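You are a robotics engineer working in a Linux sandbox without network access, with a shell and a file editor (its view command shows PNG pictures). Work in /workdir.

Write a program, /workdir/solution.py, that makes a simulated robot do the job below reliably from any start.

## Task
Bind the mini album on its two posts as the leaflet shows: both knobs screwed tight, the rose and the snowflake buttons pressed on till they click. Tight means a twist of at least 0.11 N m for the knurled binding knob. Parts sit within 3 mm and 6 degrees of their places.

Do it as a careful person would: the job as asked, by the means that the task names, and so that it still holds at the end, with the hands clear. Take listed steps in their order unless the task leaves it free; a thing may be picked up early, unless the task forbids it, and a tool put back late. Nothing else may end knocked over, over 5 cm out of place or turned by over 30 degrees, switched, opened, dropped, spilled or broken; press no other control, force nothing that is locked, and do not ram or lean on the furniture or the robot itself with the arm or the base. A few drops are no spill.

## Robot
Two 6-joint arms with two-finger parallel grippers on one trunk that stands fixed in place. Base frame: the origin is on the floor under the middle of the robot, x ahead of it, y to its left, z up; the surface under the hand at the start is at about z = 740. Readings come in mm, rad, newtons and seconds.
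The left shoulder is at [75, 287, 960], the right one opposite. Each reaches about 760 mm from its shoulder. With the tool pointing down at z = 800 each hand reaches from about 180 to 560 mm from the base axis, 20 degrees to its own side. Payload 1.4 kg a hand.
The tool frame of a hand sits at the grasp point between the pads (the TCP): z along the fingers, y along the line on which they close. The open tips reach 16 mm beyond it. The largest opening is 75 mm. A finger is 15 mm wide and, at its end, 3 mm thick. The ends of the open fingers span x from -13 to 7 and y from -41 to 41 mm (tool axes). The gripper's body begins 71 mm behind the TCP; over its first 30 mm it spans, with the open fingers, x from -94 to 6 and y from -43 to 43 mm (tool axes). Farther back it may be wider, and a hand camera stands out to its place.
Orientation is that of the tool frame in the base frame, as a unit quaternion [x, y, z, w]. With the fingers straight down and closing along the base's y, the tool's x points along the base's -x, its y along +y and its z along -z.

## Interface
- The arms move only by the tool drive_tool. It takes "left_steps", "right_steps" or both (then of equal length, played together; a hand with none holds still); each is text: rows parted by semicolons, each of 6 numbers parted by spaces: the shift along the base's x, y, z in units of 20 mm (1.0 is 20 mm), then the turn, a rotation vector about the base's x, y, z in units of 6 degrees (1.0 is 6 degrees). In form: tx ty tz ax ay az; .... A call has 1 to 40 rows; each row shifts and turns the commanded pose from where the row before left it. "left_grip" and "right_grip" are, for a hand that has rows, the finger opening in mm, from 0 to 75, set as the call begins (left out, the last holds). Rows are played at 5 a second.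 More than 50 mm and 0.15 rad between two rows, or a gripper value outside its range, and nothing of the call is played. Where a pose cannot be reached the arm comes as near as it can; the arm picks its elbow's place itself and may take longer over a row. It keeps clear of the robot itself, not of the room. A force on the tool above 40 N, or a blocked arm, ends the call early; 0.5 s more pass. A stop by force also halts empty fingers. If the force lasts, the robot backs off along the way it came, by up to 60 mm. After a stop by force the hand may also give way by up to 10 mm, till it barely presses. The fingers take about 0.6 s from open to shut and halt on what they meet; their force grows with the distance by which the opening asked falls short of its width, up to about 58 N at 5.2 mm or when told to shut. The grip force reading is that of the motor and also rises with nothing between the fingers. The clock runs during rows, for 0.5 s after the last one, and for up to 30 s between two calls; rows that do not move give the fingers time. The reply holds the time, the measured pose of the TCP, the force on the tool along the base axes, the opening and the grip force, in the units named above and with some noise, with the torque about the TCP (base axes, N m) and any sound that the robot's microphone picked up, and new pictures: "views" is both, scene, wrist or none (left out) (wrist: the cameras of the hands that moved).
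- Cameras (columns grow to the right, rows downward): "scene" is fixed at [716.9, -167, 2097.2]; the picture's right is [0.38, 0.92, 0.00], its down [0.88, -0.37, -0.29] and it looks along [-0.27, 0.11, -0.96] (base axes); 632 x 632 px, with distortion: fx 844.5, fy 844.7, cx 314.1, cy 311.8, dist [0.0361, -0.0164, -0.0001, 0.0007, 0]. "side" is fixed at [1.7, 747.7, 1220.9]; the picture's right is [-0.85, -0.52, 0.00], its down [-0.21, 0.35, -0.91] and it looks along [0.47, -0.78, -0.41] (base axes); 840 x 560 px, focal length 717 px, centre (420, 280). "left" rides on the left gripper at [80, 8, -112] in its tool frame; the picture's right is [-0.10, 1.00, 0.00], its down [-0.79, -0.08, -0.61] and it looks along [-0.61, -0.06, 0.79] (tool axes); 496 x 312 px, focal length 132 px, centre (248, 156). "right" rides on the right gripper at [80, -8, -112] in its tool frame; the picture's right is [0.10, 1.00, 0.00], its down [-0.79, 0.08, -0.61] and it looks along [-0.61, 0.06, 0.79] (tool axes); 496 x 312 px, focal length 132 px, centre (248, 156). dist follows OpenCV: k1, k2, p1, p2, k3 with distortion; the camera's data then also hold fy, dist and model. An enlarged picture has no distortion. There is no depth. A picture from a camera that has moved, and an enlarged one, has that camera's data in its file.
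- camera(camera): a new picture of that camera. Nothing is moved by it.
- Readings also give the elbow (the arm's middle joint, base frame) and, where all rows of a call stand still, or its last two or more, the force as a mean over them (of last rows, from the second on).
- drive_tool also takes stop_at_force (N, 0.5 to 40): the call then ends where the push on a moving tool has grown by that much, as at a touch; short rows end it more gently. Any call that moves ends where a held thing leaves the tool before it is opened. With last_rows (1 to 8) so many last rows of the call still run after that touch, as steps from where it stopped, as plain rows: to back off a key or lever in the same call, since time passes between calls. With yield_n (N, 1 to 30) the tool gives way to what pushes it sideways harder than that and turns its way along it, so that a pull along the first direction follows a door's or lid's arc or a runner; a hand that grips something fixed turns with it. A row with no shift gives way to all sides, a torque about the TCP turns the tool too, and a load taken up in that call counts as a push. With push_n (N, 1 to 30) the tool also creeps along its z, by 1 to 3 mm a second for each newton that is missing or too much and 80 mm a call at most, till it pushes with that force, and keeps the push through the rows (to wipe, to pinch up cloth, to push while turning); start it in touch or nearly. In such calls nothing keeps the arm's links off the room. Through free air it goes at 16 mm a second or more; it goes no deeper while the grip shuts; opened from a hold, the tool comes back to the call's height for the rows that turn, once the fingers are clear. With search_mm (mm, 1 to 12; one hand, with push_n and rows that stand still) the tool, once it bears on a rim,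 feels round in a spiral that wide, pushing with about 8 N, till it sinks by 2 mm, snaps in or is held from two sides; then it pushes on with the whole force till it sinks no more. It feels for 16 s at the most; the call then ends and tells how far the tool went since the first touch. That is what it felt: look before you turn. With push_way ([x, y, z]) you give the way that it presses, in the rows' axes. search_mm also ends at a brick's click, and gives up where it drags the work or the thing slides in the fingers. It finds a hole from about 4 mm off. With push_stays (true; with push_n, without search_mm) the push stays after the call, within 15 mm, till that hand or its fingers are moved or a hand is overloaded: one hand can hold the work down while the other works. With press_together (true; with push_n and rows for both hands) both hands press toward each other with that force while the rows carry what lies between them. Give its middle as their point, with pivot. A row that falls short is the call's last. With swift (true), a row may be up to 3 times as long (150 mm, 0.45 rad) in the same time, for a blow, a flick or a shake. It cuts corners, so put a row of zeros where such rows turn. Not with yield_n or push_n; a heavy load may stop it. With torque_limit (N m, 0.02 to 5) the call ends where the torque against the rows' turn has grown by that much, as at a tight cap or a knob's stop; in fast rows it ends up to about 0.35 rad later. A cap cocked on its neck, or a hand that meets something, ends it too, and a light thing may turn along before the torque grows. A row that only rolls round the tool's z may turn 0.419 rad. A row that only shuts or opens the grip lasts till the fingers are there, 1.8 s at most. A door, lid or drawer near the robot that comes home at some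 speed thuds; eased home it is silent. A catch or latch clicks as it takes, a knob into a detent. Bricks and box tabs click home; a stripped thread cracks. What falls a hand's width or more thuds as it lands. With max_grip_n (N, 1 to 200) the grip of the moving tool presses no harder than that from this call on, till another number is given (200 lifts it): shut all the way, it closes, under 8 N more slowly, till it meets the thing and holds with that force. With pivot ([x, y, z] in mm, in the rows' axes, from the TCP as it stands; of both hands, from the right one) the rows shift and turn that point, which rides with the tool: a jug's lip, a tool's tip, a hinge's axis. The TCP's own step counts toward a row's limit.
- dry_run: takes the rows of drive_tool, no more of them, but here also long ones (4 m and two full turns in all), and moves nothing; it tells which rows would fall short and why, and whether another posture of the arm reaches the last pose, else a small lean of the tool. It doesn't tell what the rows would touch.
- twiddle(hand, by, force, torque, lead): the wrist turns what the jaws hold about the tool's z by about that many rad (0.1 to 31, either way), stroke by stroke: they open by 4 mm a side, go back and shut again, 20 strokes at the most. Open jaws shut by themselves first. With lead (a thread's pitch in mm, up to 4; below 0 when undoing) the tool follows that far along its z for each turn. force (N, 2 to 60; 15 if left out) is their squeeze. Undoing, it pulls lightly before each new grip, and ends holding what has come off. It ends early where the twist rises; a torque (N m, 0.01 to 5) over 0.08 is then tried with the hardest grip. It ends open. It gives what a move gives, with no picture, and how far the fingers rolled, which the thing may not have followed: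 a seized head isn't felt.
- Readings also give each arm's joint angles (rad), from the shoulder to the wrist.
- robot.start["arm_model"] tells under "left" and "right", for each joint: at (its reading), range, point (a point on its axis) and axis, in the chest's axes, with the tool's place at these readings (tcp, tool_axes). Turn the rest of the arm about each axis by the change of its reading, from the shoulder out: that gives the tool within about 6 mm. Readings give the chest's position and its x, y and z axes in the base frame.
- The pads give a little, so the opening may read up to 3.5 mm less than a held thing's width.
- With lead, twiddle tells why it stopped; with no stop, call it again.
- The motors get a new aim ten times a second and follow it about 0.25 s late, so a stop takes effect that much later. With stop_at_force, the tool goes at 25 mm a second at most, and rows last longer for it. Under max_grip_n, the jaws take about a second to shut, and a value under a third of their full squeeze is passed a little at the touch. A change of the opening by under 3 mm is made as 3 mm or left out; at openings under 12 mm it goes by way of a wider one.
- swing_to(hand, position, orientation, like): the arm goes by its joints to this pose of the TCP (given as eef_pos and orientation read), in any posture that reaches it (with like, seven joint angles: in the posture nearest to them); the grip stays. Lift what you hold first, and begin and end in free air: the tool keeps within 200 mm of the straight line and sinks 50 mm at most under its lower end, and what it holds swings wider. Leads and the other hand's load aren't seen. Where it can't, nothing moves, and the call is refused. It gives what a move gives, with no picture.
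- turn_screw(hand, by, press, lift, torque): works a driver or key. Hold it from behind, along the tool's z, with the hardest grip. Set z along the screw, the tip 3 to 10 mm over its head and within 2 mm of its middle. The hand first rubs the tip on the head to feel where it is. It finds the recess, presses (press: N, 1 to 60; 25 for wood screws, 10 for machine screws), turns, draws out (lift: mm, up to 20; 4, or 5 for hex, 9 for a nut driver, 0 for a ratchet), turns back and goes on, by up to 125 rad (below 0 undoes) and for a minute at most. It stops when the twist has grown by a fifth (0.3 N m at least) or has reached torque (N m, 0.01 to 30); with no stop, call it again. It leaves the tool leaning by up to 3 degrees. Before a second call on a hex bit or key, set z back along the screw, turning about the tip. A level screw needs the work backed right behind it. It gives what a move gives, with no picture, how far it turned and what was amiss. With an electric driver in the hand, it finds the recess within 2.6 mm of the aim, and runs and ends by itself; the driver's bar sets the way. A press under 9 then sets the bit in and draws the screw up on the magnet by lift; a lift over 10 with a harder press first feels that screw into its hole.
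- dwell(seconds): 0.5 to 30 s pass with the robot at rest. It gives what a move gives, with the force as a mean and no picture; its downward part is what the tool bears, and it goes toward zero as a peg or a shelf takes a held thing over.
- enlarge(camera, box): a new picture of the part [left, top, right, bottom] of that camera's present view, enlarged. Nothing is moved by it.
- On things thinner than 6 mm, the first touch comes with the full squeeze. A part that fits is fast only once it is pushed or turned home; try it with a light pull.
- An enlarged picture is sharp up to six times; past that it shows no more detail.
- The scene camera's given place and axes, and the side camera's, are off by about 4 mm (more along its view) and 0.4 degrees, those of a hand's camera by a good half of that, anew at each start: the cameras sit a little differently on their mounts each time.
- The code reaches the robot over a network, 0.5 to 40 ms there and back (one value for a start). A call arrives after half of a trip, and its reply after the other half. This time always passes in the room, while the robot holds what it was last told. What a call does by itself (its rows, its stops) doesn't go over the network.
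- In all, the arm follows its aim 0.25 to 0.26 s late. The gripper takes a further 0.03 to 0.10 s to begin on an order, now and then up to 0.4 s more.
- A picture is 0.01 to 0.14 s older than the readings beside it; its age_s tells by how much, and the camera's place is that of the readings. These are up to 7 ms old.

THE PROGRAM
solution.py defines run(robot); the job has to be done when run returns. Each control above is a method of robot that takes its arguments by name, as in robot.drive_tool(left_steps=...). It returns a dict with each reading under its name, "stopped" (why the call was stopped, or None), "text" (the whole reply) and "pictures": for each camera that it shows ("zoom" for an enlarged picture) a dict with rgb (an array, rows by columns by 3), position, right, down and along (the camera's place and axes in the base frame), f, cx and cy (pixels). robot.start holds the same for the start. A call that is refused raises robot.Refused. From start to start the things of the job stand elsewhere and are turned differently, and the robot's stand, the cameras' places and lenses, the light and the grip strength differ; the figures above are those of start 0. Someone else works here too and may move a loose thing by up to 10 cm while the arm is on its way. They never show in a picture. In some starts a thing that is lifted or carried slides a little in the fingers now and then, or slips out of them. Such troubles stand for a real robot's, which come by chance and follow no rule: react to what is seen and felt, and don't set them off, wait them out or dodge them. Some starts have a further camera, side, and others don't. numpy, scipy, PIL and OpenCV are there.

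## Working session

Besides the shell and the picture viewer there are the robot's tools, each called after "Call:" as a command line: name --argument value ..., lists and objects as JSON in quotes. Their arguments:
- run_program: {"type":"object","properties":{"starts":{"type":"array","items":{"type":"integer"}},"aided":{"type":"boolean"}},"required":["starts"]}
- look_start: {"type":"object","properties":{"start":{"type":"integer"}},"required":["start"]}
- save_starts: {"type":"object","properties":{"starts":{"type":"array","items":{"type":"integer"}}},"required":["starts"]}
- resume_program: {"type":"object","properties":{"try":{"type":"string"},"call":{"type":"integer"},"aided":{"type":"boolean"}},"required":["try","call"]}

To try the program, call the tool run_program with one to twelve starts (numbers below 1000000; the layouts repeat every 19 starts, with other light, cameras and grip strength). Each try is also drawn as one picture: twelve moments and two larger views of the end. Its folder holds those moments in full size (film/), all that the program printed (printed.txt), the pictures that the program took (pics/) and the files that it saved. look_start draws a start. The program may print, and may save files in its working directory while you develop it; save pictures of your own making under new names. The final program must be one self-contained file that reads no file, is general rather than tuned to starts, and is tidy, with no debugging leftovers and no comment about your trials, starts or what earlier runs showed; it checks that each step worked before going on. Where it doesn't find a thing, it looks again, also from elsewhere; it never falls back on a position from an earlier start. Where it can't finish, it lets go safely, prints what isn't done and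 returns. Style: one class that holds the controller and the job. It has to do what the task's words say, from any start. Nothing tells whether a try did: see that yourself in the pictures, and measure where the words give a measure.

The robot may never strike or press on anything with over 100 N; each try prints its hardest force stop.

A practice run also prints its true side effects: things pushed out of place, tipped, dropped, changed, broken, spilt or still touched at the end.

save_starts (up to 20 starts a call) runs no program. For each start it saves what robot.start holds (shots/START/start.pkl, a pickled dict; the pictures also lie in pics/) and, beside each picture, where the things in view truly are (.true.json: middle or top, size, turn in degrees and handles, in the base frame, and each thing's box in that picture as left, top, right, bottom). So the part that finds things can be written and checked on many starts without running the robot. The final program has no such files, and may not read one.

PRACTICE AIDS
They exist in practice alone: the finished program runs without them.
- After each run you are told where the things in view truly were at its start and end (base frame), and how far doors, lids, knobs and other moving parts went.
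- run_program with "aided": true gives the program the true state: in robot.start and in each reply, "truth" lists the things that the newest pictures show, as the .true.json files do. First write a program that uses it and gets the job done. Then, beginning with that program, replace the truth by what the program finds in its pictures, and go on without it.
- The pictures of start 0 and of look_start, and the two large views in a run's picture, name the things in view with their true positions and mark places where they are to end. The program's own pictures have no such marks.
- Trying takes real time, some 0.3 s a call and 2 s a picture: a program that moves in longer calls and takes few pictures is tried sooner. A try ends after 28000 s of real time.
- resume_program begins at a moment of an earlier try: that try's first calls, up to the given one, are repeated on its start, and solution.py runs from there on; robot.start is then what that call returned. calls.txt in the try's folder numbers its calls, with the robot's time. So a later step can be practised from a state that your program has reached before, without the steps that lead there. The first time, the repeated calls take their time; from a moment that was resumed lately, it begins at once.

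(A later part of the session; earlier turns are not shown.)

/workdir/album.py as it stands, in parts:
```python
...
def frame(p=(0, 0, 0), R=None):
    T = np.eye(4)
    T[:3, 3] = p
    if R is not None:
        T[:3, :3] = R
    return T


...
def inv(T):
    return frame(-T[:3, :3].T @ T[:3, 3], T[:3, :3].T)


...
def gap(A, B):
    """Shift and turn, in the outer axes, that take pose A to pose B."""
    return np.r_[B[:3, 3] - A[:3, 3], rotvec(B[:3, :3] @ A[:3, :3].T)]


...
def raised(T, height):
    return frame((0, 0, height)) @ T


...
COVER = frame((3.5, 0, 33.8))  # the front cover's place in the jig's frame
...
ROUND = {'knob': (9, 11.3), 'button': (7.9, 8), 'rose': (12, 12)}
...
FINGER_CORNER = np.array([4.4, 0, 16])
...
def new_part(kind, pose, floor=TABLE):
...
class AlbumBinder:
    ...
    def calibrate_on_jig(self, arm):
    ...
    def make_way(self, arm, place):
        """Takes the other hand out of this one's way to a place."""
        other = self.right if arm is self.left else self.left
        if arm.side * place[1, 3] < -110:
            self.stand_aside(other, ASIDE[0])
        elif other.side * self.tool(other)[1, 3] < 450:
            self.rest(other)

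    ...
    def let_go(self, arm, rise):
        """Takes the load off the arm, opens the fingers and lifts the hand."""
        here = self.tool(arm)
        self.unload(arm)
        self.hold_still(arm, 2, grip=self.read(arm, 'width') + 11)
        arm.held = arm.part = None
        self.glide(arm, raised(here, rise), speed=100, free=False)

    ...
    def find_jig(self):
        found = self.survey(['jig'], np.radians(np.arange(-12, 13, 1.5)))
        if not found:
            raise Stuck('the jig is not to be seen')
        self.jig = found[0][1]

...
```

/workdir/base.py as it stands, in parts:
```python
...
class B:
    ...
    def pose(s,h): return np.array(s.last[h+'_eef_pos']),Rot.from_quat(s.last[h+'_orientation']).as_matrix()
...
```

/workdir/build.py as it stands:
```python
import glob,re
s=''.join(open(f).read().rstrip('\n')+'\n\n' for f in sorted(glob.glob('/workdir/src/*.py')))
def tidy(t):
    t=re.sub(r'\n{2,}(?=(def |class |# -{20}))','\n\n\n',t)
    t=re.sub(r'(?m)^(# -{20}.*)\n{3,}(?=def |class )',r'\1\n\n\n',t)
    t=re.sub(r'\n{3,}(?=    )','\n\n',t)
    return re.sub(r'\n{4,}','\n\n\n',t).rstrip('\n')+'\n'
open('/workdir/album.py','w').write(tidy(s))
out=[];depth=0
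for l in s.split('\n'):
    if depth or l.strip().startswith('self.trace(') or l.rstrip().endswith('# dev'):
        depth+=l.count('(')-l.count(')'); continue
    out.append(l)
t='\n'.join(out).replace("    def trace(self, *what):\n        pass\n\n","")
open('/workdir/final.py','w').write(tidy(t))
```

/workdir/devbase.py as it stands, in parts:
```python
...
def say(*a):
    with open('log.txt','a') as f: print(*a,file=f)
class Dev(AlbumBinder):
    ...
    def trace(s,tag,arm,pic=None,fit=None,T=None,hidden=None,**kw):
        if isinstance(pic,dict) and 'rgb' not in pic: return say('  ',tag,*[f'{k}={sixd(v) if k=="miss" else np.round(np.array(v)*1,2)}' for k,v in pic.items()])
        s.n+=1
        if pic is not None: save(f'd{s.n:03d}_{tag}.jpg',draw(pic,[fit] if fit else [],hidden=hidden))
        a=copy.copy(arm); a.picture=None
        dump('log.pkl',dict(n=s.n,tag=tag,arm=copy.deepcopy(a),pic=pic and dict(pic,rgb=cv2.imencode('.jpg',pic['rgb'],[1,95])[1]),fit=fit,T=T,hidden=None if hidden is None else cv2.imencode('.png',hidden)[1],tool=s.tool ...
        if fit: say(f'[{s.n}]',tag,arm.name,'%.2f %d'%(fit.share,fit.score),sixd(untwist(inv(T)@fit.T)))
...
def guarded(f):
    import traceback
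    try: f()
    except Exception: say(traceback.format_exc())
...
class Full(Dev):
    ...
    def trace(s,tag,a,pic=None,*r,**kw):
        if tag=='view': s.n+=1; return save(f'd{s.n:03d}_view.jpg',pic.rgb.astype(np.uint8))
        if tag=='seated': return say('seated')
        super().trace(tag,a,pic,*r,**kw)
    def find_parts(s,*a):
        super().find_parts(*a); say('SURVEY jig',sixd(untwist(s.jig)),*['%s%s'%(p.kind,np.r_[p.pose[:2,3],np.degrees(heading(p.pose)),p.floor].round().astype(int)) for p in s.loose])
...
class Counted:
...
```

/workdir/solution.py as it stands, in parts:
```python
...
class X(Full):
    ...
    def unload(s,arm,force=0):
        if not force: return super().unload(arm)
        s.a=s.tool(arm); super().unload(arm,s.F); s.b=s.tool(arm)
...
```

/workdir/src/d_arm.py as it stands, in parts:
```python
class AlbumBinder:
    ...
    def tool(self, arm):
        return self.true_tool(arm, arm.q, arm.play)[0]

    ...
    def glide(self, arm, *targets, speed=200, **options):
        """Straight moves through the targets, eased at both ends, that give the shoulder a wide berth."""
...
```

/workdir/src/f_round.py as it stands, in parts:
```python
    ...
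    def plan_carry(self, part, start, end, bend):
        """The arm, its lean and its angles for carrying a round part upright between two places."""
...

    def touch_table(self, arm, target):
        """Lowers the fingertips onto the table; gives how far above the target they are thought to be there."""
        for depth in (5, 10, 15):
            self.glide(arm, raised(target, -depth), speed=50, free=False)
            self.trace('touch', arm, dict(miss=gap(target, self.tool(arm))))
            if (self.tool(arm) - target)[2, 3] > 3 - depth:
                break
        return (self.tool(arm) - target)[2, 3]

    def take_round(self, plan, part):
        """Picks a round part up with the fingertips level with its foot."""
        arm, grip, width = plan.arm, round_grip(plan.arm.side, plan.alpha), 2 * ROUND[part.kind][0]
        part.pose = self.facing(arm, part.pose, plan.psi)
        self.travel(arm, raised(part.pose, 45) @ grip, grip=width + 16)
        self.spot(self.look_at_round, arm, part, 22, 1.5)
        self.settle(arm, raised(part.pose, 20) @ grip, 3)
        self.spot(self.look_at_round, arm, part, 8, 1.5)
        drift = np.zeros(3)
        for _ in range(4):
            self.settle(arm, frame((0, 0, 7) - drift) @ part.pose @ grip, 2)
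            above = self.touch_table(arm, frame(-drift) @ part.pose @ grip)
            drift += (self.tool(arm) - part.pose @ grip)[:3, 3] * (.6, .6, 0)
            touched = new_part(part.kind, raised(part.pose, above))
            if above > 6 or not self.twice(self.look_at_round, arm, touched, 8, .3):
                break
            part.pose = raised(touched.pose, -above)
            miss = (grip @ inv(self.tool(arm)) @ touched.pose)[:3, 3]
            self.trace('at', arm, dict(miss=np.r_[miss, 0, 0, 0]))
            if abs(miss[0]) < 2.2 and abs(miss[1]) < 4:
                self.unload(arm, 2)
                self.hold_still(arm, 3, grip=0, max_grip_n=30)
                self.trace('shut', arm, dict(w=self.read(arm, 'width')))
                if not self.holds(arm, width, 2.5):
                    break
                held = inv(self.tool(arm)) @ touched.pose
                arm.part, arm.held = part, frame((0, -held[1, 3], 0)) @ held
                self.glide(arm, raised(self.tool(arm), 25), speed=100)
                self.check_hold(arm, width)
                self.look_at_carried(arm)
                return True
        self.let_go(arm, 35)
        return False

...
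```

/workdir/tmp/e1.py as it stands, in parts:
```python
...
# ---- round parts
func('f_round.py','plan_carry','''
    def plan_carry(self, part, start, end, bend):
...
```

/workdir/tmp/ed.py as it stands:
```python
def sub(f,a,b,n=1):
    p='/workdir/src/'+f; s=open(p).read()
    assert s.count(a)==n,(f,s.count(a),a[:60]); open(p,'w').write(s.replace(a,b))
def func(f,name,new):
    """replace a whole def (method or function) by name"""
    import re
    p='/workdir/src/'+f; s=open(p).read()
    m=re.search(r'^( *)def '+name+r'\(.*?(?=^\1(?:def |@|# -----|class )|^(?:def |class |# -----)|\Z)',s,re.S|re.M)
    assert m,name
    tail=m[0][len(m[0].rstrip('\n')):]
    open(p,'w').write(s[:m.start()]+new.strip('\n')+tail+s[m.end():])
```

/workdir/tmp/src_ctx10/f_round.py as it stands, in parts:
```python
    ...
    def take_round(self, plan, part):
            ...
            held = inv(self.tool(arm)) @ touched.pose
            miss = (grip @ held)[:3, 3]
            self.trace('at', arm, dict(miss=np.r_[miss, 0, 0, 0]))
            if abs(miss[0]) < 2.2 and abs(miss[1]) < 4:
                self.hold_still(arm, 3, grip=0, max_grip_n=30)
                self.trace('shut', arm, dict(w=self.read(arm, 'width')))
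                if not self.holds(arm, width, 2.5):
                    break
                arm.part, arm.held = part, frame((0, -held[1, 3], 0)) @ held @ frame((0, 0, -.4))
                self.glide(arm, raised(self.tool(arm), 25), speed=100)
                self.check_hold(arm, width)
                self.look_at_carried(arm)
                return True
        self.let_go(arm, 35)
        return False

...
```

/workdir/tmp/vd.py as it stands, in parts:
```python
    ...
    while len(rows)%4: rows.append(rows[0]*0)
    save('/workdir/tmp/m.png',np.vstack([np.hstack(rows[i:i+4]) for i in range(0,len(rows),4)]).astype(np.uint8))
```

```bash
cd /workdir && python - <<'E'
import sys; sys.path.insert(0,'/workdir/tmp')
from ed import *
f='f_round.py'
func(f,'touch_table','''
    def touch_table(self, arm, target):
        """Lowers the fingertips onto the table; gives how far above the target they are thought to be there.

        Friction may hold a stretched arm short of the table, so it is then let down by a light, steady push.
        """
        for depth in (5, 10, 15):
            self.glide(arm, raised(target, -depth), speed=50, free=False)
            self.trace('touch', arm, dict(miss=gap(target, self.tool(arm))))
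            if (self.tool(arm) - target)[2, 3] > 3 - depth:
                break
        for _ in range(4):
            before = self.tool(arm)
            self.unload(arm, 3)
            self.trace('bear', arm, dict(move=gap(before, self.tool(arm))[:3]))
            if (before - self.tool(arm))[2, 3] < .7:
                break
        return (self.tool(arm) - target)[2, 3]
''')
sub(f,"""            miss = (grip @ inv(self.tool(arm)) @ touched.pose)[:3, 3]
""","""            held = inv(self.tool(arm)) @ touched.pose
            miss = (grip @ held)[:3, 3]
""")
sub(f,"""                self.unload(arm, 2)
""","")
sub(f,"""                held = inv(self.tool(arm)) @ touched.pose
                arm.part, arm.held = part, frame((0, -held[1, 3], 0)) @ held
""","""                arm.part, arm.held = part, frame((0, -held[1, 3], 0)) @ held @ frame((0, 0, -.4))
""")
E
python build.py
cat > tmp/t_shut.py <<'E'
import sys; sys.path.insert(0,'/workdir')
from devbase import *
cv2.setNumThreads(1)
class X(Full):
    def hold_still(s,arm,rows=1,**o):
        b=s.tool(arm); r=super().hold_still(arm,rows,**o)
        if o.get('grip')==0:
            R=s.cur.pose[:3,:3]; tip=frame(FINGER_CORNER)
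            say('SHUT',s.cur.kind,'lean',round(np.degrees(s.al)),'shut',gap(b@tip,s.tool(arm)@tip)[:3]@R)
        return r
    def go(s):
        s.find_jig()
        for arm in (s.right,s.left): s.calibrate_on_jig(arm)
        s.find_parts(['knob','button','rose','spacer'],np.arange(-30,31,3))
        s.racks=[new_part(p.kind,p.pose,p.floor) for p in s.loose if p.kind not in ROUND]
        parts=sorted([p for p in s.loose if p.kind in ROUND],key=lambda p:-p.pose[0,3])
        for i in range(5):
            for j,part in enumerate([parts[0],parts[1+i%4]]):
                s.tried=[]; s.cur=part
                plan=s.plan_carry(part,part.pose,s.jig@COVER@frame((0,0,12)),1.15)
                if plan.cost>20: continue
                s.al=plan.alpha; say('TRY',part.kind,round(np.degrees(s.al)),plan.arm.name,part.pose[:2,3])
                try:
                    s.make_way(plan.arm,part.pose)
                    if s.take_round(plan,part):
                        arm=plan.arm
                        s.glide(arm,raised(part.pose,-1)@inv(arm.held),speed=60,free=False); s.let_go(arm,35)
                    else: say('FAILED')
                except (Lost,Blocked): say('LOST')
def run(robot): guarded(X(Counted(robot)).go)
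E
cp tmp/t_shut.py solution.py
```

```text
(no output)
```

Call:
run_program --starts '[209,208,210,201]'

```text
start 209: the program ran to its end; ended at 363 s after 228 calls; force stops 0; side effects: none; picture: runs/042_start209/film.png
truly, at the start (base frame, mm): purple album page middle [407.0, 263.0, 755.0], turned -84.0 degrees; spacer strip middle [403.0, -206.0, 754.0], turned -110.0 degrees; teal album page middle [500.0, 128.0, 755.0], turned -89.0 degrees; spacer strip middle [446.0, -223.0, 754.0], turned -113.0 degrees; white album page middle [328.0, 116.0, 755.0], turned -85.0 degrees; spacer strip middle [489.0, -240.0, 754.0], turned -111.0 degrees; red album page middle [493.0, 270.0, 755.0], turned -87.0 degrees; spacer strip middle [532.0, -256.0, 754.0], turned -109.0 degrees; green album page middle [322.0, 256.0, 755.0], turned -83.0 degrees; spacer strip middle [574.0, -273.0, 754.0], turned -112.0 degrees; album front cover middle [417.0, 122.0, 756.0], turned -88.0 degrees; knurled binding knob middle [327.0, -149.0, 747.0], turned -83.0 degrees; knurled binding knob middle [343.0, -311.0, 747.0], turned -51.0 degrees; paper rose middle [405.0, -123.0, 747.0], turned -93.0 degrees; snowflake button middle [616.0, -42.0, 744.0], turned -57.0 degrees; snowflake button middle [399.0, -69.0, 744.0], turned -17.0 degrees
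truly, at the end (base frame, mm): purple album page middle [407.0, 263.0, 755.0], turned -84.0 degrees; spacer strip middle [403.0, -206.0, 754.0], turned -110.0 degrees; teal album page middle [500.0, 128.0, 755.0], turned -89.0 degrees; spacer strip middle [446.0, -223.0, 754.0], turned -113.0 degrees; white album page middle [328.0, 116.0, 755.0], turned -85.0 degrees; spacer strip middle [489.0, -240.0, 754.0], turned -111.0 degrees; red album page middle [493.0, 270.0, 755.0], turned -87.0 degrees; spacer strip middle [532.0, -256.0, 754.0], turned -109.0 degrees; green album page middle [322.0, 256.0, 755.0], turned -83.0 degrees; spacer strip middle [574.0, -273.0, 754.0], turned -112.0 degrees; album front cover middle [417.0, 122.0, 756.0], turned -88.0 degrees; knurled binding knob middle [324.0, -151.0, 747.0], turned -83.0 degrees; knurled binding knob middle [339.0, -311.0, 747.0], turned -51.0 degrees; paper rose middle [337.0, -85.0, 747.0], turned -93.0 degrees; snowflake button middle [614.0, -40.0, 744.0], turned -57.0 degrees; snowflake button middle [398.0, -70.0, 744.0], turned -20.0 degrees

start 208: the program ran to its end; ended at 393 s after 236 calls; force stops 0; side effects: none; picture: runs/042_start208/film.png
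truly, at the start (base frame, mm): purple album page middle [370.0, 316.0, 755.0], turned -87.0 degrees; spacer strip middle [371.0, -172.0, 754.0], turned -82.0 degrees; teal album page middle [491.0, 162.0, 755.0], turned -85.0 degrees; spacer strip middle [416.0, -166.0, 754.0], turned -85.0 degrees; white album page middle [320.0, 137.0, 755.0], turned -81.0 degrees; spacer strip middle [462.0, -161.0, 754.0], turned -83.0 degrees; red album page middle [456.0, 318.0, 755.0], turned -90.0 degrees; spacer strip middle [508.0, -155.0, 754.0], turned -81.0 degrees; green album page middle [284.0, 315.0, 755.0], turned -86.0 degrees; spacer strip middle [553.0, -150.0, 754.0], turned -84.0 degrees; album front cover middle [409.0, 150.0, 756.0], turned -84.0 degrees; knurled binding knob middle [671.0, -237.0, 747.0], turned -50.0 degrees; knurled binding knob middle [486.0, -254.0, 747.0], turned 49.0 degrees; paper rose middle [395.0, -294.0, 747.0], turned -42.0 degrees; snowflake button middle [522.0, 5.0, 744.0], turned 81.0 degrees; snowflake button middle [263.0, -86.0, 744.0], turned -56.0 degrees
truly, at the end (base frame, mm): purple album page middle [370.0, 316.0, 755.0], turned -87.0 degrees; spacer strip middle [371.0, -172.0, 754.0], turned -82.0 degrees; teal album page middle [491.0, 162.0, 755.0], turned -85.0 degrees; spacer strip middle [416.0, -166.0, 754.0], turned -85.0 degrees; white album page middle [320.0, 137.0, 755.0], turned -81.0 degrees; spacer strip middle [462.0, -161.0, 754.0], turned -83.0 degrees; red album page middle [456.0, 318.0, 755.0], turned -90.0 degrees; spacer strip middle [508.0, -155.0, 754.0], turned -81.0 degrees; green album page middle [284.0, 315.0, 755.0], turned -86.0 degrees; spacer strip middle [553.0, -150.0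, 754.0], turned -84.0 degrees; album front cover middle [409.0, 150.0, 756.0], turned -84.0 degrees; knurled binding knob middle [669.0, -246.0, 747.0], turned -51.0 degrees; knurled binding knob middle [484.0, -256.0, 747.0], turned 49.0 degrees; paper rose middle [392.0, -295.0, 747.0], turned -43.0 degrees; snowflake button middle [522.0, 5.0, 744.0], turned 80.0 degrees; snowflake button middle [263.0, -83.0, 744.0], turned -55.0 degrees

start 210: the program ran to its end; ended at 378 s after 238 calls; force stops 0; side effects: none; picture: runs/042_start210/film.png
truly, at the start (base frame, mm): purple album page middle [504.0, 192.0, 755.0], turned -94.0 degrees; spacer strip middle [465.0, -275.0, 754.0], turned -89.0 degrees; teal album page middle [619.0, 47.0, 755.0], turned -93.0 degrees; spacer strip middle [511.0, -275.0, 754.0], turned -92.0 degrees; white album page middle [447.0, 47.0, 755.0], turned -89.0 degrees; spacer strip middle [557.0, -275.0, 754.0], turned -90.0 degrees; red album page middle [590.0, 183.0, 755.0], turned -97.0 degrees; spacer strip middle [603.0, -275.0, 754.0], turned -88.0 degrees; green album page middle [419.0, 201.0, 755.0], turned -93.0 degrees; spacer strip middle [649.0, -275.0, 754.0], turned -91.0 degrees; album front cover middle [536.0, 47.0, 756.0], turned -92.0 degrees; knurled binding knob middle [645.0, -123.0, 747.0], turned 35.0 degrees; knurled binding knob middle [374.0, -291.0, 747.0], turned -24.0 degrees; paper rose middle [354.0, 64.0, 747.0], turned 139.0 degrees; snowflake button middle [455.0, -363.0, 744.0], turned 87.0 degrees; snowflake button middle [417.0, -240.0, 744.0], turned -58.0 degrees
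truly, at the end (base frame, mm): purple album page middle [504.0, 192.0, 755.0], turned -94.0 degrees; spacer strip middle [465.0, -275.0, 754.0], turned -89.0 degrees; teal album page middle [619.0, 47.0, 755.0], turned -93.0 degrees; spacer strip middle [511.0, -275.0, 754.0], turned -92.0 degrees; white album page middle [447.0, 47.0, 755.0], turned -89.0 degrees; spacer strip middle [557.0, -275.0, 754.0], turned -90.0 degrees; red album page middle [590.0, 183.0, 755.0], turned -97.0 degrees; spacer strip middle [603.0, -275.0, 754.0], turned -88.0 degrees; green album page middle [419.0, 201.0, 755.0], turned -93.0 degrees; spacer strip middle [649.0, -275.0, 754.0], turned -91.0 degrees; album front cover middle [536.0, 47.0, 756.0], turned -92.0 degrees; knurled binding knob middle [640.0, -119.0, 747.0], turned 34.0 degrees; knurled binding knob middle [370.0, -290.0, 747.0], turned -24.0 degrees; paper rose middle [354.0, 64.0, 747.0], turned 139.0 degrees; snowflake button middle [452.0, -362.0, 744.0], turned 90.0 degrees; snowflake button middle [415.0, -241.0, 744.0], turned -59.0 degrees

start 201: the program ran to its end; ended at 333 s after 217 calls; force stops 0; side effects: none; picture: runs/042_start201/film.png
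truly, at the start (base frame, mm): purple album page middle [422.0, 237.0, 755.0], turned -90.0 degrees; spacer strip middle [397.0, -206.0, 754.0], turned -99.0 degrees; teal album page middle [550.0, 94.0, 755.0], turned -97.0 degrees; spacer strip middle [442.0, -214.0, 754.0], turned -102.0 degrees; white album page middle [378.0, 107.0, 755.0], turned -93.0 degrees; spacer strip middle [488.0, -223.0, 754.0], turned -100.0 degrees; red album page middle [508.0, 234.0, 755.0], turned -93.0 degrees; spacer strip middle [533.0, -231.0, 754.0], turned -98.0 degrees; green album page middle [336.0, 240.0, 755.0], turned -89.0 degrees; spacer strip middle [578.0, -239.0, 754.0], turned -101.0 degrees; album front cover middle [467.0, 100.0, 756.0], turned -96.0 degrees; knurled binding knob middle [403.0, -327.0, 747.0], turned 64.0 degrees; knurled binding knob middle [319.0, -272.0, 747.0], turned 147.0 degrees; paper rose middle [315.0, -352.0, 747.0], turned 8.0 degrees; snowflake button middle [606.0, -356.0, 744.0], turned 14.0 degrees; snowflake button middle [367.0, -52.0, 744.0], turned 0.0 degrees
truly, at the end (base frame, mm): purple album page middle [422.0, 237.0, 755.0], turned -90.0 degrees; spacer strip middle [397.0, -206.0, 754.0], turned -99.0 degrees; teal album page middle [550.0, 94.0, 755.0], turned -97.0 degrees; spacer strip middle [442.0, -214.0, 754.0], turned -102.0 degrees; white album page middle [378.0, 107.0, 755.0], turned -93.0 degrees; spacer strip middle [488.0, -223.0, 754.0], turned -100.0 degrees; red album page middle [508.0, 234.0, 755.0], turned -93.0 degrees; spacer strip middle [533.0, -231.0, 754.0], turned -98.0 degrees; green album page middle [336.0, 240.0, 755.0], turned -89.0 degrees; spacer strip middle [578.0, -239.0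, 754.0], turned -101.0 degrees; album front cover middle [467.0, 100.0, 756.0], turned -96.0 degrees; knurled binding knob middle [398.0, -327.0, 747.0], turned 65.0 degrees; knurled binding knob middle [395.0, -296.0, 747.0], turned 141.0 degrees; paper rose middle [312.0, -352.0, 747.0], turned 7.0 degrees; snowflake button middle [610.0, -358.0, 744.0], turned 11.0 degrees; snowflake button middle [365.0, -53.0, 744.0], turned 1.0 degrees
```

```bash
cd /workdir && cat > tmp/td.py <<'E'
import sys,re,glob
for f in sorted(glob.glob(f'runs/{sys.argv[1]}_start*/log.txt')):
    print('==',f); out=''
    for l in open(f):
        l=re.sub(r'\s+',' ',l.replace('[ ','[')).strip(); v=re.findall(r'-?\d+\.\d*',l)
        if l.startswith('TRY') or l.startswith('plan'): out+='\n'+l[:40]
        elif l.startswith('touch'): out+=f' |T {float(v[0]):.1f},{float(v[2]):.1f}'
        elif l.startswith('bear'): out+=f' b{float(v[2]):.1f}'
        elif l.startswith('at '): out+=f' at {float(v[0]):.1f},{float(v[1]):.1f}'
        elif l.startswith('SHUT'): out+=f' sh {float(v[0]):.1f},{float(v[2]):.1f}'
        elif 'carried' in l: out+=f' CAR {v[0]} {float(v[1]):.1f}'
        elif l.startswith('dip'): out+=' dip '+l.split('z=')[1]
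        elif re.match('FAIL|LOST|Trace|EVENT|lost|block|press|caught',l): out+=' '+l[:12]
    print(out)
E
python tmp/td.py 042
```

```text
== runs/042_start201/log.txt

TRY button 20 right [613. -353.] |T -1.3,3.9 b0.2 at -2.0,-0.1 sh -0.1,-0.1 CAR 0.98 0.8
TRY knob 20 right [409. -322.] |T -1.0,1.3 b0.3 at -0.4,-0.4 sh -0.2,0.0 CAR 1.00 1.1
TRY button 20 right [612.47 -355.41] |T 2.1,3.8 b0.4 at -5.6,-0.5 |T -0.9,3.0 b0.2 at 2.4,-0.0 |T 3.8,3.9 b0.3 at -3.7,-0.2 |T -1.1,3.0 b0.6 at 3.2,-0.1 FAILED
TRY button 20 right [374. -46.] |T 0.6,-0.5 b0.2 at 0.5,2.7 sh -0.0,-0.0 CAR 1.00 0.8
TRY button 20 right [612.78 -356.5 ] |T 3.5,3.9 b0.4 at -9.8,0.7 |T 1.3,3.8 b0.6 at 1.5,-1.6 sh -0.9,-0.5 CAR 0.96 1.1
TRY knob 20 right [325. -267.] LOST
TRY button 20 right [613.08 -356.78] |T -0.9,3.7 b0.4 at 0.7,-0.4 sh -0.0,-0.1 CAR 0.98 0.9
TRY rose 20 right [322. -346.] |T -4.4,1.0 b0.4 at 2.5,2.9 |T 2.9,1.4 b0.4 at -5.6,-2.5 |T 0.0,1.3 b0.3 at 0.7,0.3 sh -0.9,-0.1 CAR 1.00 1.4
TRY button 20 right [614.65 -357.41] |T 6.7,4.0 b0.1 at -13.2,1.2 |T -0.0,2.1 b0.7 at 3.8,-0.6 |T 3.5,3.8 b0.5 at -1.6,0.2 sh -0.5,-0.3 CAR 1.00 1.4
TRY knob 20 right [410.04 -325.86] |T -0.1,1.5 b0.2 at -1.2,0.1 sh -0.0,0.0 CAR 1.00 0.9
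== runs/042_start208/log.txt

TRY knob 40 right [667. -244.] |T -2.9,0.6 b0.1 at 2.3,-4.2 |T 8.1,13.2 b-12.2 b4.7 at 9.9,-5.3 |T 3.3,1.9 b-0.8 b-0.3 at 0.3,-1.4 sh -1.2,-0.1 CAR 0.83 3.7
TRY button 20 left [519. 0.] EVENT t=136  LOST
TRY knob 45 right [691.92 -246.13] |T 2.1,1.1 b-0.4 at -2.0,-0.3 sh -0.1,-0.3 CAR 0.96 1.8
TRY knob 20 right [483. -261.] |T -1.0,-0.7 b-0.0 at 2.9,2.1 |T 0.5,-0.8 b0.1 at -1.8,-2.0 sh -0.1,0.0 CAR 1.00 1.1
TRY knob 40 right [677.94 -249.61] |T 0.6,1.5 b-1.1 b-0.5 at -2.3,-0.0 |T 2.3,0.9 b-0.9 b0.2 at -1.7,-0.3 sh -0.7,-0.3 CAR 0.89 1.8
TRY rose 20 right [390. -300.] |T -2.0,-2.0 b0.1 at 4.0,0.6 |T 1.2,-1.9 b-0.0 at -2.6,0.2 |T -1.6,-1.9 b-0.1 at 2.2,-0.2 |T 0.1,-1.9 b-0.1 at -0.8,-0.8 sh -0.3,-0.2 CAR 1.00 1.0
TRY knob 40 right [678.1 -251.93] |T 4.0,3.8 b-2.5 b-0.6 at -1.6,1.2 sh -0.8,0.2 CAR 0.90 2.8
TRY button 20 left [259. -91.] |T 1.8,1.1 b-0.3 at -5.1,1.1 |T 1.8,0.9 b-0.1 at -1.3,0.1 sh -0.7,-0.4 CAR 0.98 1.3
TRY knob 40 right [674.46 -251.76] |T 3.5,3.6 b-2.8 b-0.1 at -1.9,-0.3 sh -1.3,-0.7 CAR 0.95 2.0
TRY button 20 left [519. 0.] |T -2.1,-0.4 b-1.2 b0.0 at 3.9,0.1 |T 0.3,-0.1 b-1.8 b0.2 at -1.8,1.2 sh -0.7,-0.2 CAR 0.98 0.8
== runs/042_start209/log.txt

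TRY button 40 right [633. -34.] |T 1.3,1.4 b0.0 at -5.2,-0.4 |T 2.4,1.3 b-0.7 b0.0 at -1.7,0.2 sh -0.3,0.3 CAR 0.98 1.8
TRY rose 20 right [421. -114.] LOST
TRY button 40 right [630.29 -33.94] |T -0.1,1.6 b-0.1 at -2.4,2.2 |T 2.5,1.2 b0.0 at -4.0,-1.0 |T 0.4,1.6 b0.3 at 2.7,-2.4 |T 1.1,1.6 b-0.2 at -1.0,-0.3 sh -0.3,-0.5 CAR 0.96 1.4
TRY button 20 right [415. -61.] |T -0.9,-0.8 b0.1 at 1.0,0.4 sh -0.2,-0.1 CAR 0.96 1.1
TRY button 40 right [628.93 -32.24] |T 4.2,1.9 b-0.5 at -6.3,-2.0 |T 2.4,2.2 b-0.3 at 1.4,-0.7 sh -0.5,-0.5 CAR 0.94 2.5
TRY knob 20 right [359. -302.] |T -1.3,-2.0 |T -1.3,-2.0 b0.1 at 2.4,-0.7 |T 0.1,-1.8 b0.0 at -0.7,0.9 sh -0.3,0.1 CAR 1.00 1.3
TRY button 40 right [628.68 -32.39] |T 1.1,1.9 b-0.2 at -3.5,-0.2 |T 1.3,1.4 b0.5 at -0.2,-1.2 sh -0.8,-0.2 CAR 0.98 1.4
TRY knob 20 right [342. -141.] |T -1.4,-2.0 |T -1.4,-2.1 b0.2 at 2.6,-0.5 |T -4.1,-2.1 |T -4.1,-2.2 b0.2 at 4.1,0.1 |T -1.1,-2.2 |T -1.2,-2.2 b0.1 at -2.1,-0.0 sh -0.6,-0.0 CAR 1.00 1.2
TRY button 40 right [626.99 -32.97] |T 2.1,1.8 b-0.4 at -4.4,-1.0 |T 1.7,1.8 b0.1 at -0.3,-0.8 sh -0.5,-0.1 CAR 0.96 1.7
TRY rose 20 right [421. -114.] LOST
== runs/042_start210/log.txt

TRY knob 35 right [645. -120.] |T 2.3,2.6 b-0.0 at -5.8,-0.5 |T 1.1,1.7 b-0.2 at 0.2,0.0 sh -0.2,0.0 CAR 0.87 1.3
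TRY button 25 right [455. -358.] |T 0.4,-0.7 b0.1 at -0.8,1.1 sh -0.3,-0.2 CAR 0.98 1.5
TRY knob 35 right [643.3 -119.98] |T 3.4,2.3 b-0.3 at -7.4,-0.1 |T 1.5,2.3 b0.1 at 0.1,-0.8 sh -0.3,-0.2 CAR 0.87 1.2
TRY button 25 right [417. -236.] |T -0.3,-1.8 b0.2 at -0.2,-0.4 sh 0.1,0.1 CAR 0.96 0.7
TRY knob 35 right [643.51 -116.82] |T -0.5,2.5 b0.1 at -2.7,-1.8 |T 1.1,1.9 b0.2 at -1.7,1.2 sh -0.4,0.1 CAR 0.95 1.9
TRY knob 25 right [374. -287.] |T -2.9,-2.5 |T -2.8,-2.8 b0.2 at 4.5,0.2 |T 1.4,-2.4 |T 1.7,-2.9 b0.3 at -3.0,0.6 |T -2.8,-2.6 |T -2.5,-2.9 b0.1 at 3.1,1.1 |T -0.5,-2.5 |T -0.6,-3.0 b0.2 at -1.1,-1.1 sh -0.2,-0.1 CAR 0.72 0.9
TRY knob 35 right [643.1 -117.21] |T -1.0,2.5 b-0.0 at -2.0,-1.3 sh -0.5,-0.2 CAR 0.93 1.7
TRY rose 25 right [354. 68.] |T 0.3,0.8 b0.1 at -2.9,-0.7 |T -1.1,1.1 b0.2 at 2.8,0.6 |T 1.7,1.0 b0.3 at -3.6,0.2 |T -1.1,1.0 b0.1 at 3.3,0.2 FAILED
TRY knob 35 right [641.23 -116.43] |T -0.2,2.5 b0.0 at -4.4,-1.5 |T -1.2,1.3 b0.2 at 0.8,-0.6 sh -0.1,-0.1 CAR 0.97 1.6
TRY button 25 right [454.23 -359.36] |T -1.5,-0.9 b0.1 at 1.4,-0.0 sh -0.8,-0.2 CAR 0.94 1.3
```

```bash
cd /workdir && python - <<'E'
import glob,re,json,os
for d in sorted(glob.glob('runs/040_start*')):
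    L=[l.split() for l in open(d+'/calls.txt')]
    runs=[];n=0
    for l in L:
        if l[3]=='enlarge': n+=1
        else:
            if n>=5: runs.append((int(l[0])-n,float(l[1]),n))
            n=0
    print(d,runs,[ (l[0],l[3]) for l in L if l[3] in('swing_to','dwell')][:12])
E
```

```text
runs/040_start200 [(3, 15.6, 6), (35, 98.2, 6), (43, 110.1, 6)] []
runs/040_start201 [(3, 16.9, 6), (35, 105.0, 6)] []
runs/040_start202 [(3, 17.8, 6), (35, 104.5, 6), (456, 932.4, 6)] [('451', 'dwell')]
runs/040_start203 [(3, 16.2, 6), (35, 103.2, 6), (663, 1358.1, 6)] [('659', 'dwell'), ('703', 'swing_to'), ('853', 'dwell')]
runs/040_start204 [(3, 17.3, 6), (35, 99.7, 6), (43, 112.0, 6), (51, 126.2, 6), (59, 138.1, 12), (73, 147.2, 12), (87, 156.6, 9), (98, 167.3, 10), (507, 847.9, 6)] [('58', 'dwell'), ('72', 'dwell'), ('86', 'dwell'), ('97', 'dwell'), ('502', 'dwell')]
runs/040_start205 [(3, 16.3, 6), (35, 103.5, 6)] []
runs/040_start206 [(3, 16.8, 6), (35, 103.8, 6)] []
runs/040_start207 [(3, 16.8, 6), (35, 104.4, 6)] []
runs/040_start208 [(3, 16.4, 6), (35, 103.0, 6)] [('589', 'dwell')]
runs/040_start209 [(3, 15.8, 6), (35, 99.7, 6), (43, 112.1, 6), (51, 126.5, 6), (59, 138.8, 12), (1032, 1932.4, 6), (1040, 1941.4, 6), (1048, 1952.0, 6), (1056, 1959.4, 12), (1070, 1964.7, 12), (1084, 1969.7, 10)] [('58', 'dwell'), ('1055', 'dwell'), ('1069', 'dwell'), ('1083', 'dwell'), ('1095', 'dwell')]
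runs/040_start210 [(3, 15.3, 6), (35, 103.9, 6), (698, 1440.2, 6)] [('693', 'dwell')]
runs/040_start211 [(3, 16.5, 6), (35, 101.3, 6), (43, 114.5, 6), (51, 129.1, 6), (59, 140.6, 12), (73, 149.1, 12), (87, 157.7, 10), (99, 168.1, 9)] [('58', 'dwell'), ('72', 'dwell'), ('86', 'dwell'), ('98', 'dwell')]
```

```bash
cd /workdir && sed -n '655,760p' runs/040_start203/calls.txt | awk '{printf "%s:%s:%s ", $1,$2,substr($4,1,3)}'; echo; cd runs/040_start203/pics; ls | grep -v json | sort -n | tail -n 62 | head -32 | tr '\n' ' '
```

```text
655:1322.7:dri 656:1329.1:dri 657:1334.2:dri 658:1334.2:enl 659:1335.5:dwe 660:1335.5:enl 661:1340.4:dri 662:1346.8:dri 663:1347.1:enl 664:1347.1:enl 665:1347.2:enl 666:1347.3:enl 667:1347.3:enl 668:1347.4:enl 669:1358.1:dri 670:1358.1:enl 671:1360.5:dri 672:1362.0:dri 673:1362.0:enl 674:1364.0:dri 675:1365.7:dri 676:1365.8:enl 677:1367.9:dri 678:1369.5:dri 679:1371.2:dri 680:1371.2:enl 681:1372.4:dri 682:1374.7:dri 683:1376.4:dri 684:1376.4:enl 685:1380.5:dri 686:1380.5:enl 687:1382.4:dri 688:1384.0:dri 689:1385.7:dri 690:1385.7:enl 691:1385.8:enl 692:1388.0:dri 693:1390.2:dri 694:1392.3:dri 695:1394.2:dri 696:1398.2:dri 697:1400.4:dri 698:1401.3:dri 699:1402.4:dri 700:1404.3:dri 701:1410.1:dri 702:1413.8:dri 703:1414.6:swi 704:1420.1:dri 705:1425.0:dri 706:1425.0:enl 707:1427.6:dri 708:1427.7:enl 709:1429.9:dri 710:1431.4:dri 711:1433.0:dri 712:1434.7:dri 713:1434.8:enl 714:1436.6:dri 715:1438.3:dri 716:1440.1:dri 717:1440.1:enl 718:1441.3:dri 719:1443.2:dri 720:1445.0:dri 721:1445.0:enl 722:1449.2:dri 723:1449.3:enl 724:1451.5:dri 725:1453.0:dri 726:1454.8:dri 727:1454.8:enl 728:1454.9:enl 729:1457.3:dri 730:1459.4:dri 731:1461.5:dri 732:1462.9:dri 733:1464.4:dri 734:1464.4:enl 735:1464.6:enl 736:1466.9:dri 737:1469.0:dri 738:1471.1:dri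 739:1473.3:dri 740:1475.4:dri 741:1477.5:dri 742:1478.9:dri 743:1480.4:dri 744:1480.4:enl 745:1480.6:enl 746:1482.9:dri 747:1485.0:dri 748:1487.2:dri 749:1489.3:dri 750:1491.5:dri 751:1492.8:dri 752:1494.3:dri 753:1494.3:enl 754:1494.4:enl 755:1496.7:dri 756:1498.8:dri 757:1500.9:dri 758:1503.1:dri 759:1505.2:dri 760:1507.3:dri 
700_zoom.png 701_zoom.png 714_zoom.png 716_zoom.png 719_zoom.png 720_zoom.png 721_zoom.png 722_zoom.png 723_zoom.png 724_zoom.png 726_zoom.png 729_zoom.png 732_zoom.png 736_zoom.png 740_zoom.png 742_zoom.png 746_zoom.png 747_zoom.png 763_zoom.png 765_zoom.png 770_zoom.png 774_zoom.png 778_zoom.png 780_zoom.png 784_zoom.png 785_zoom.png 792_zoom.png 793_zoom.png 802_zoom.png 803_zoom.png 811_zoom.png 812_zoom.png 
```

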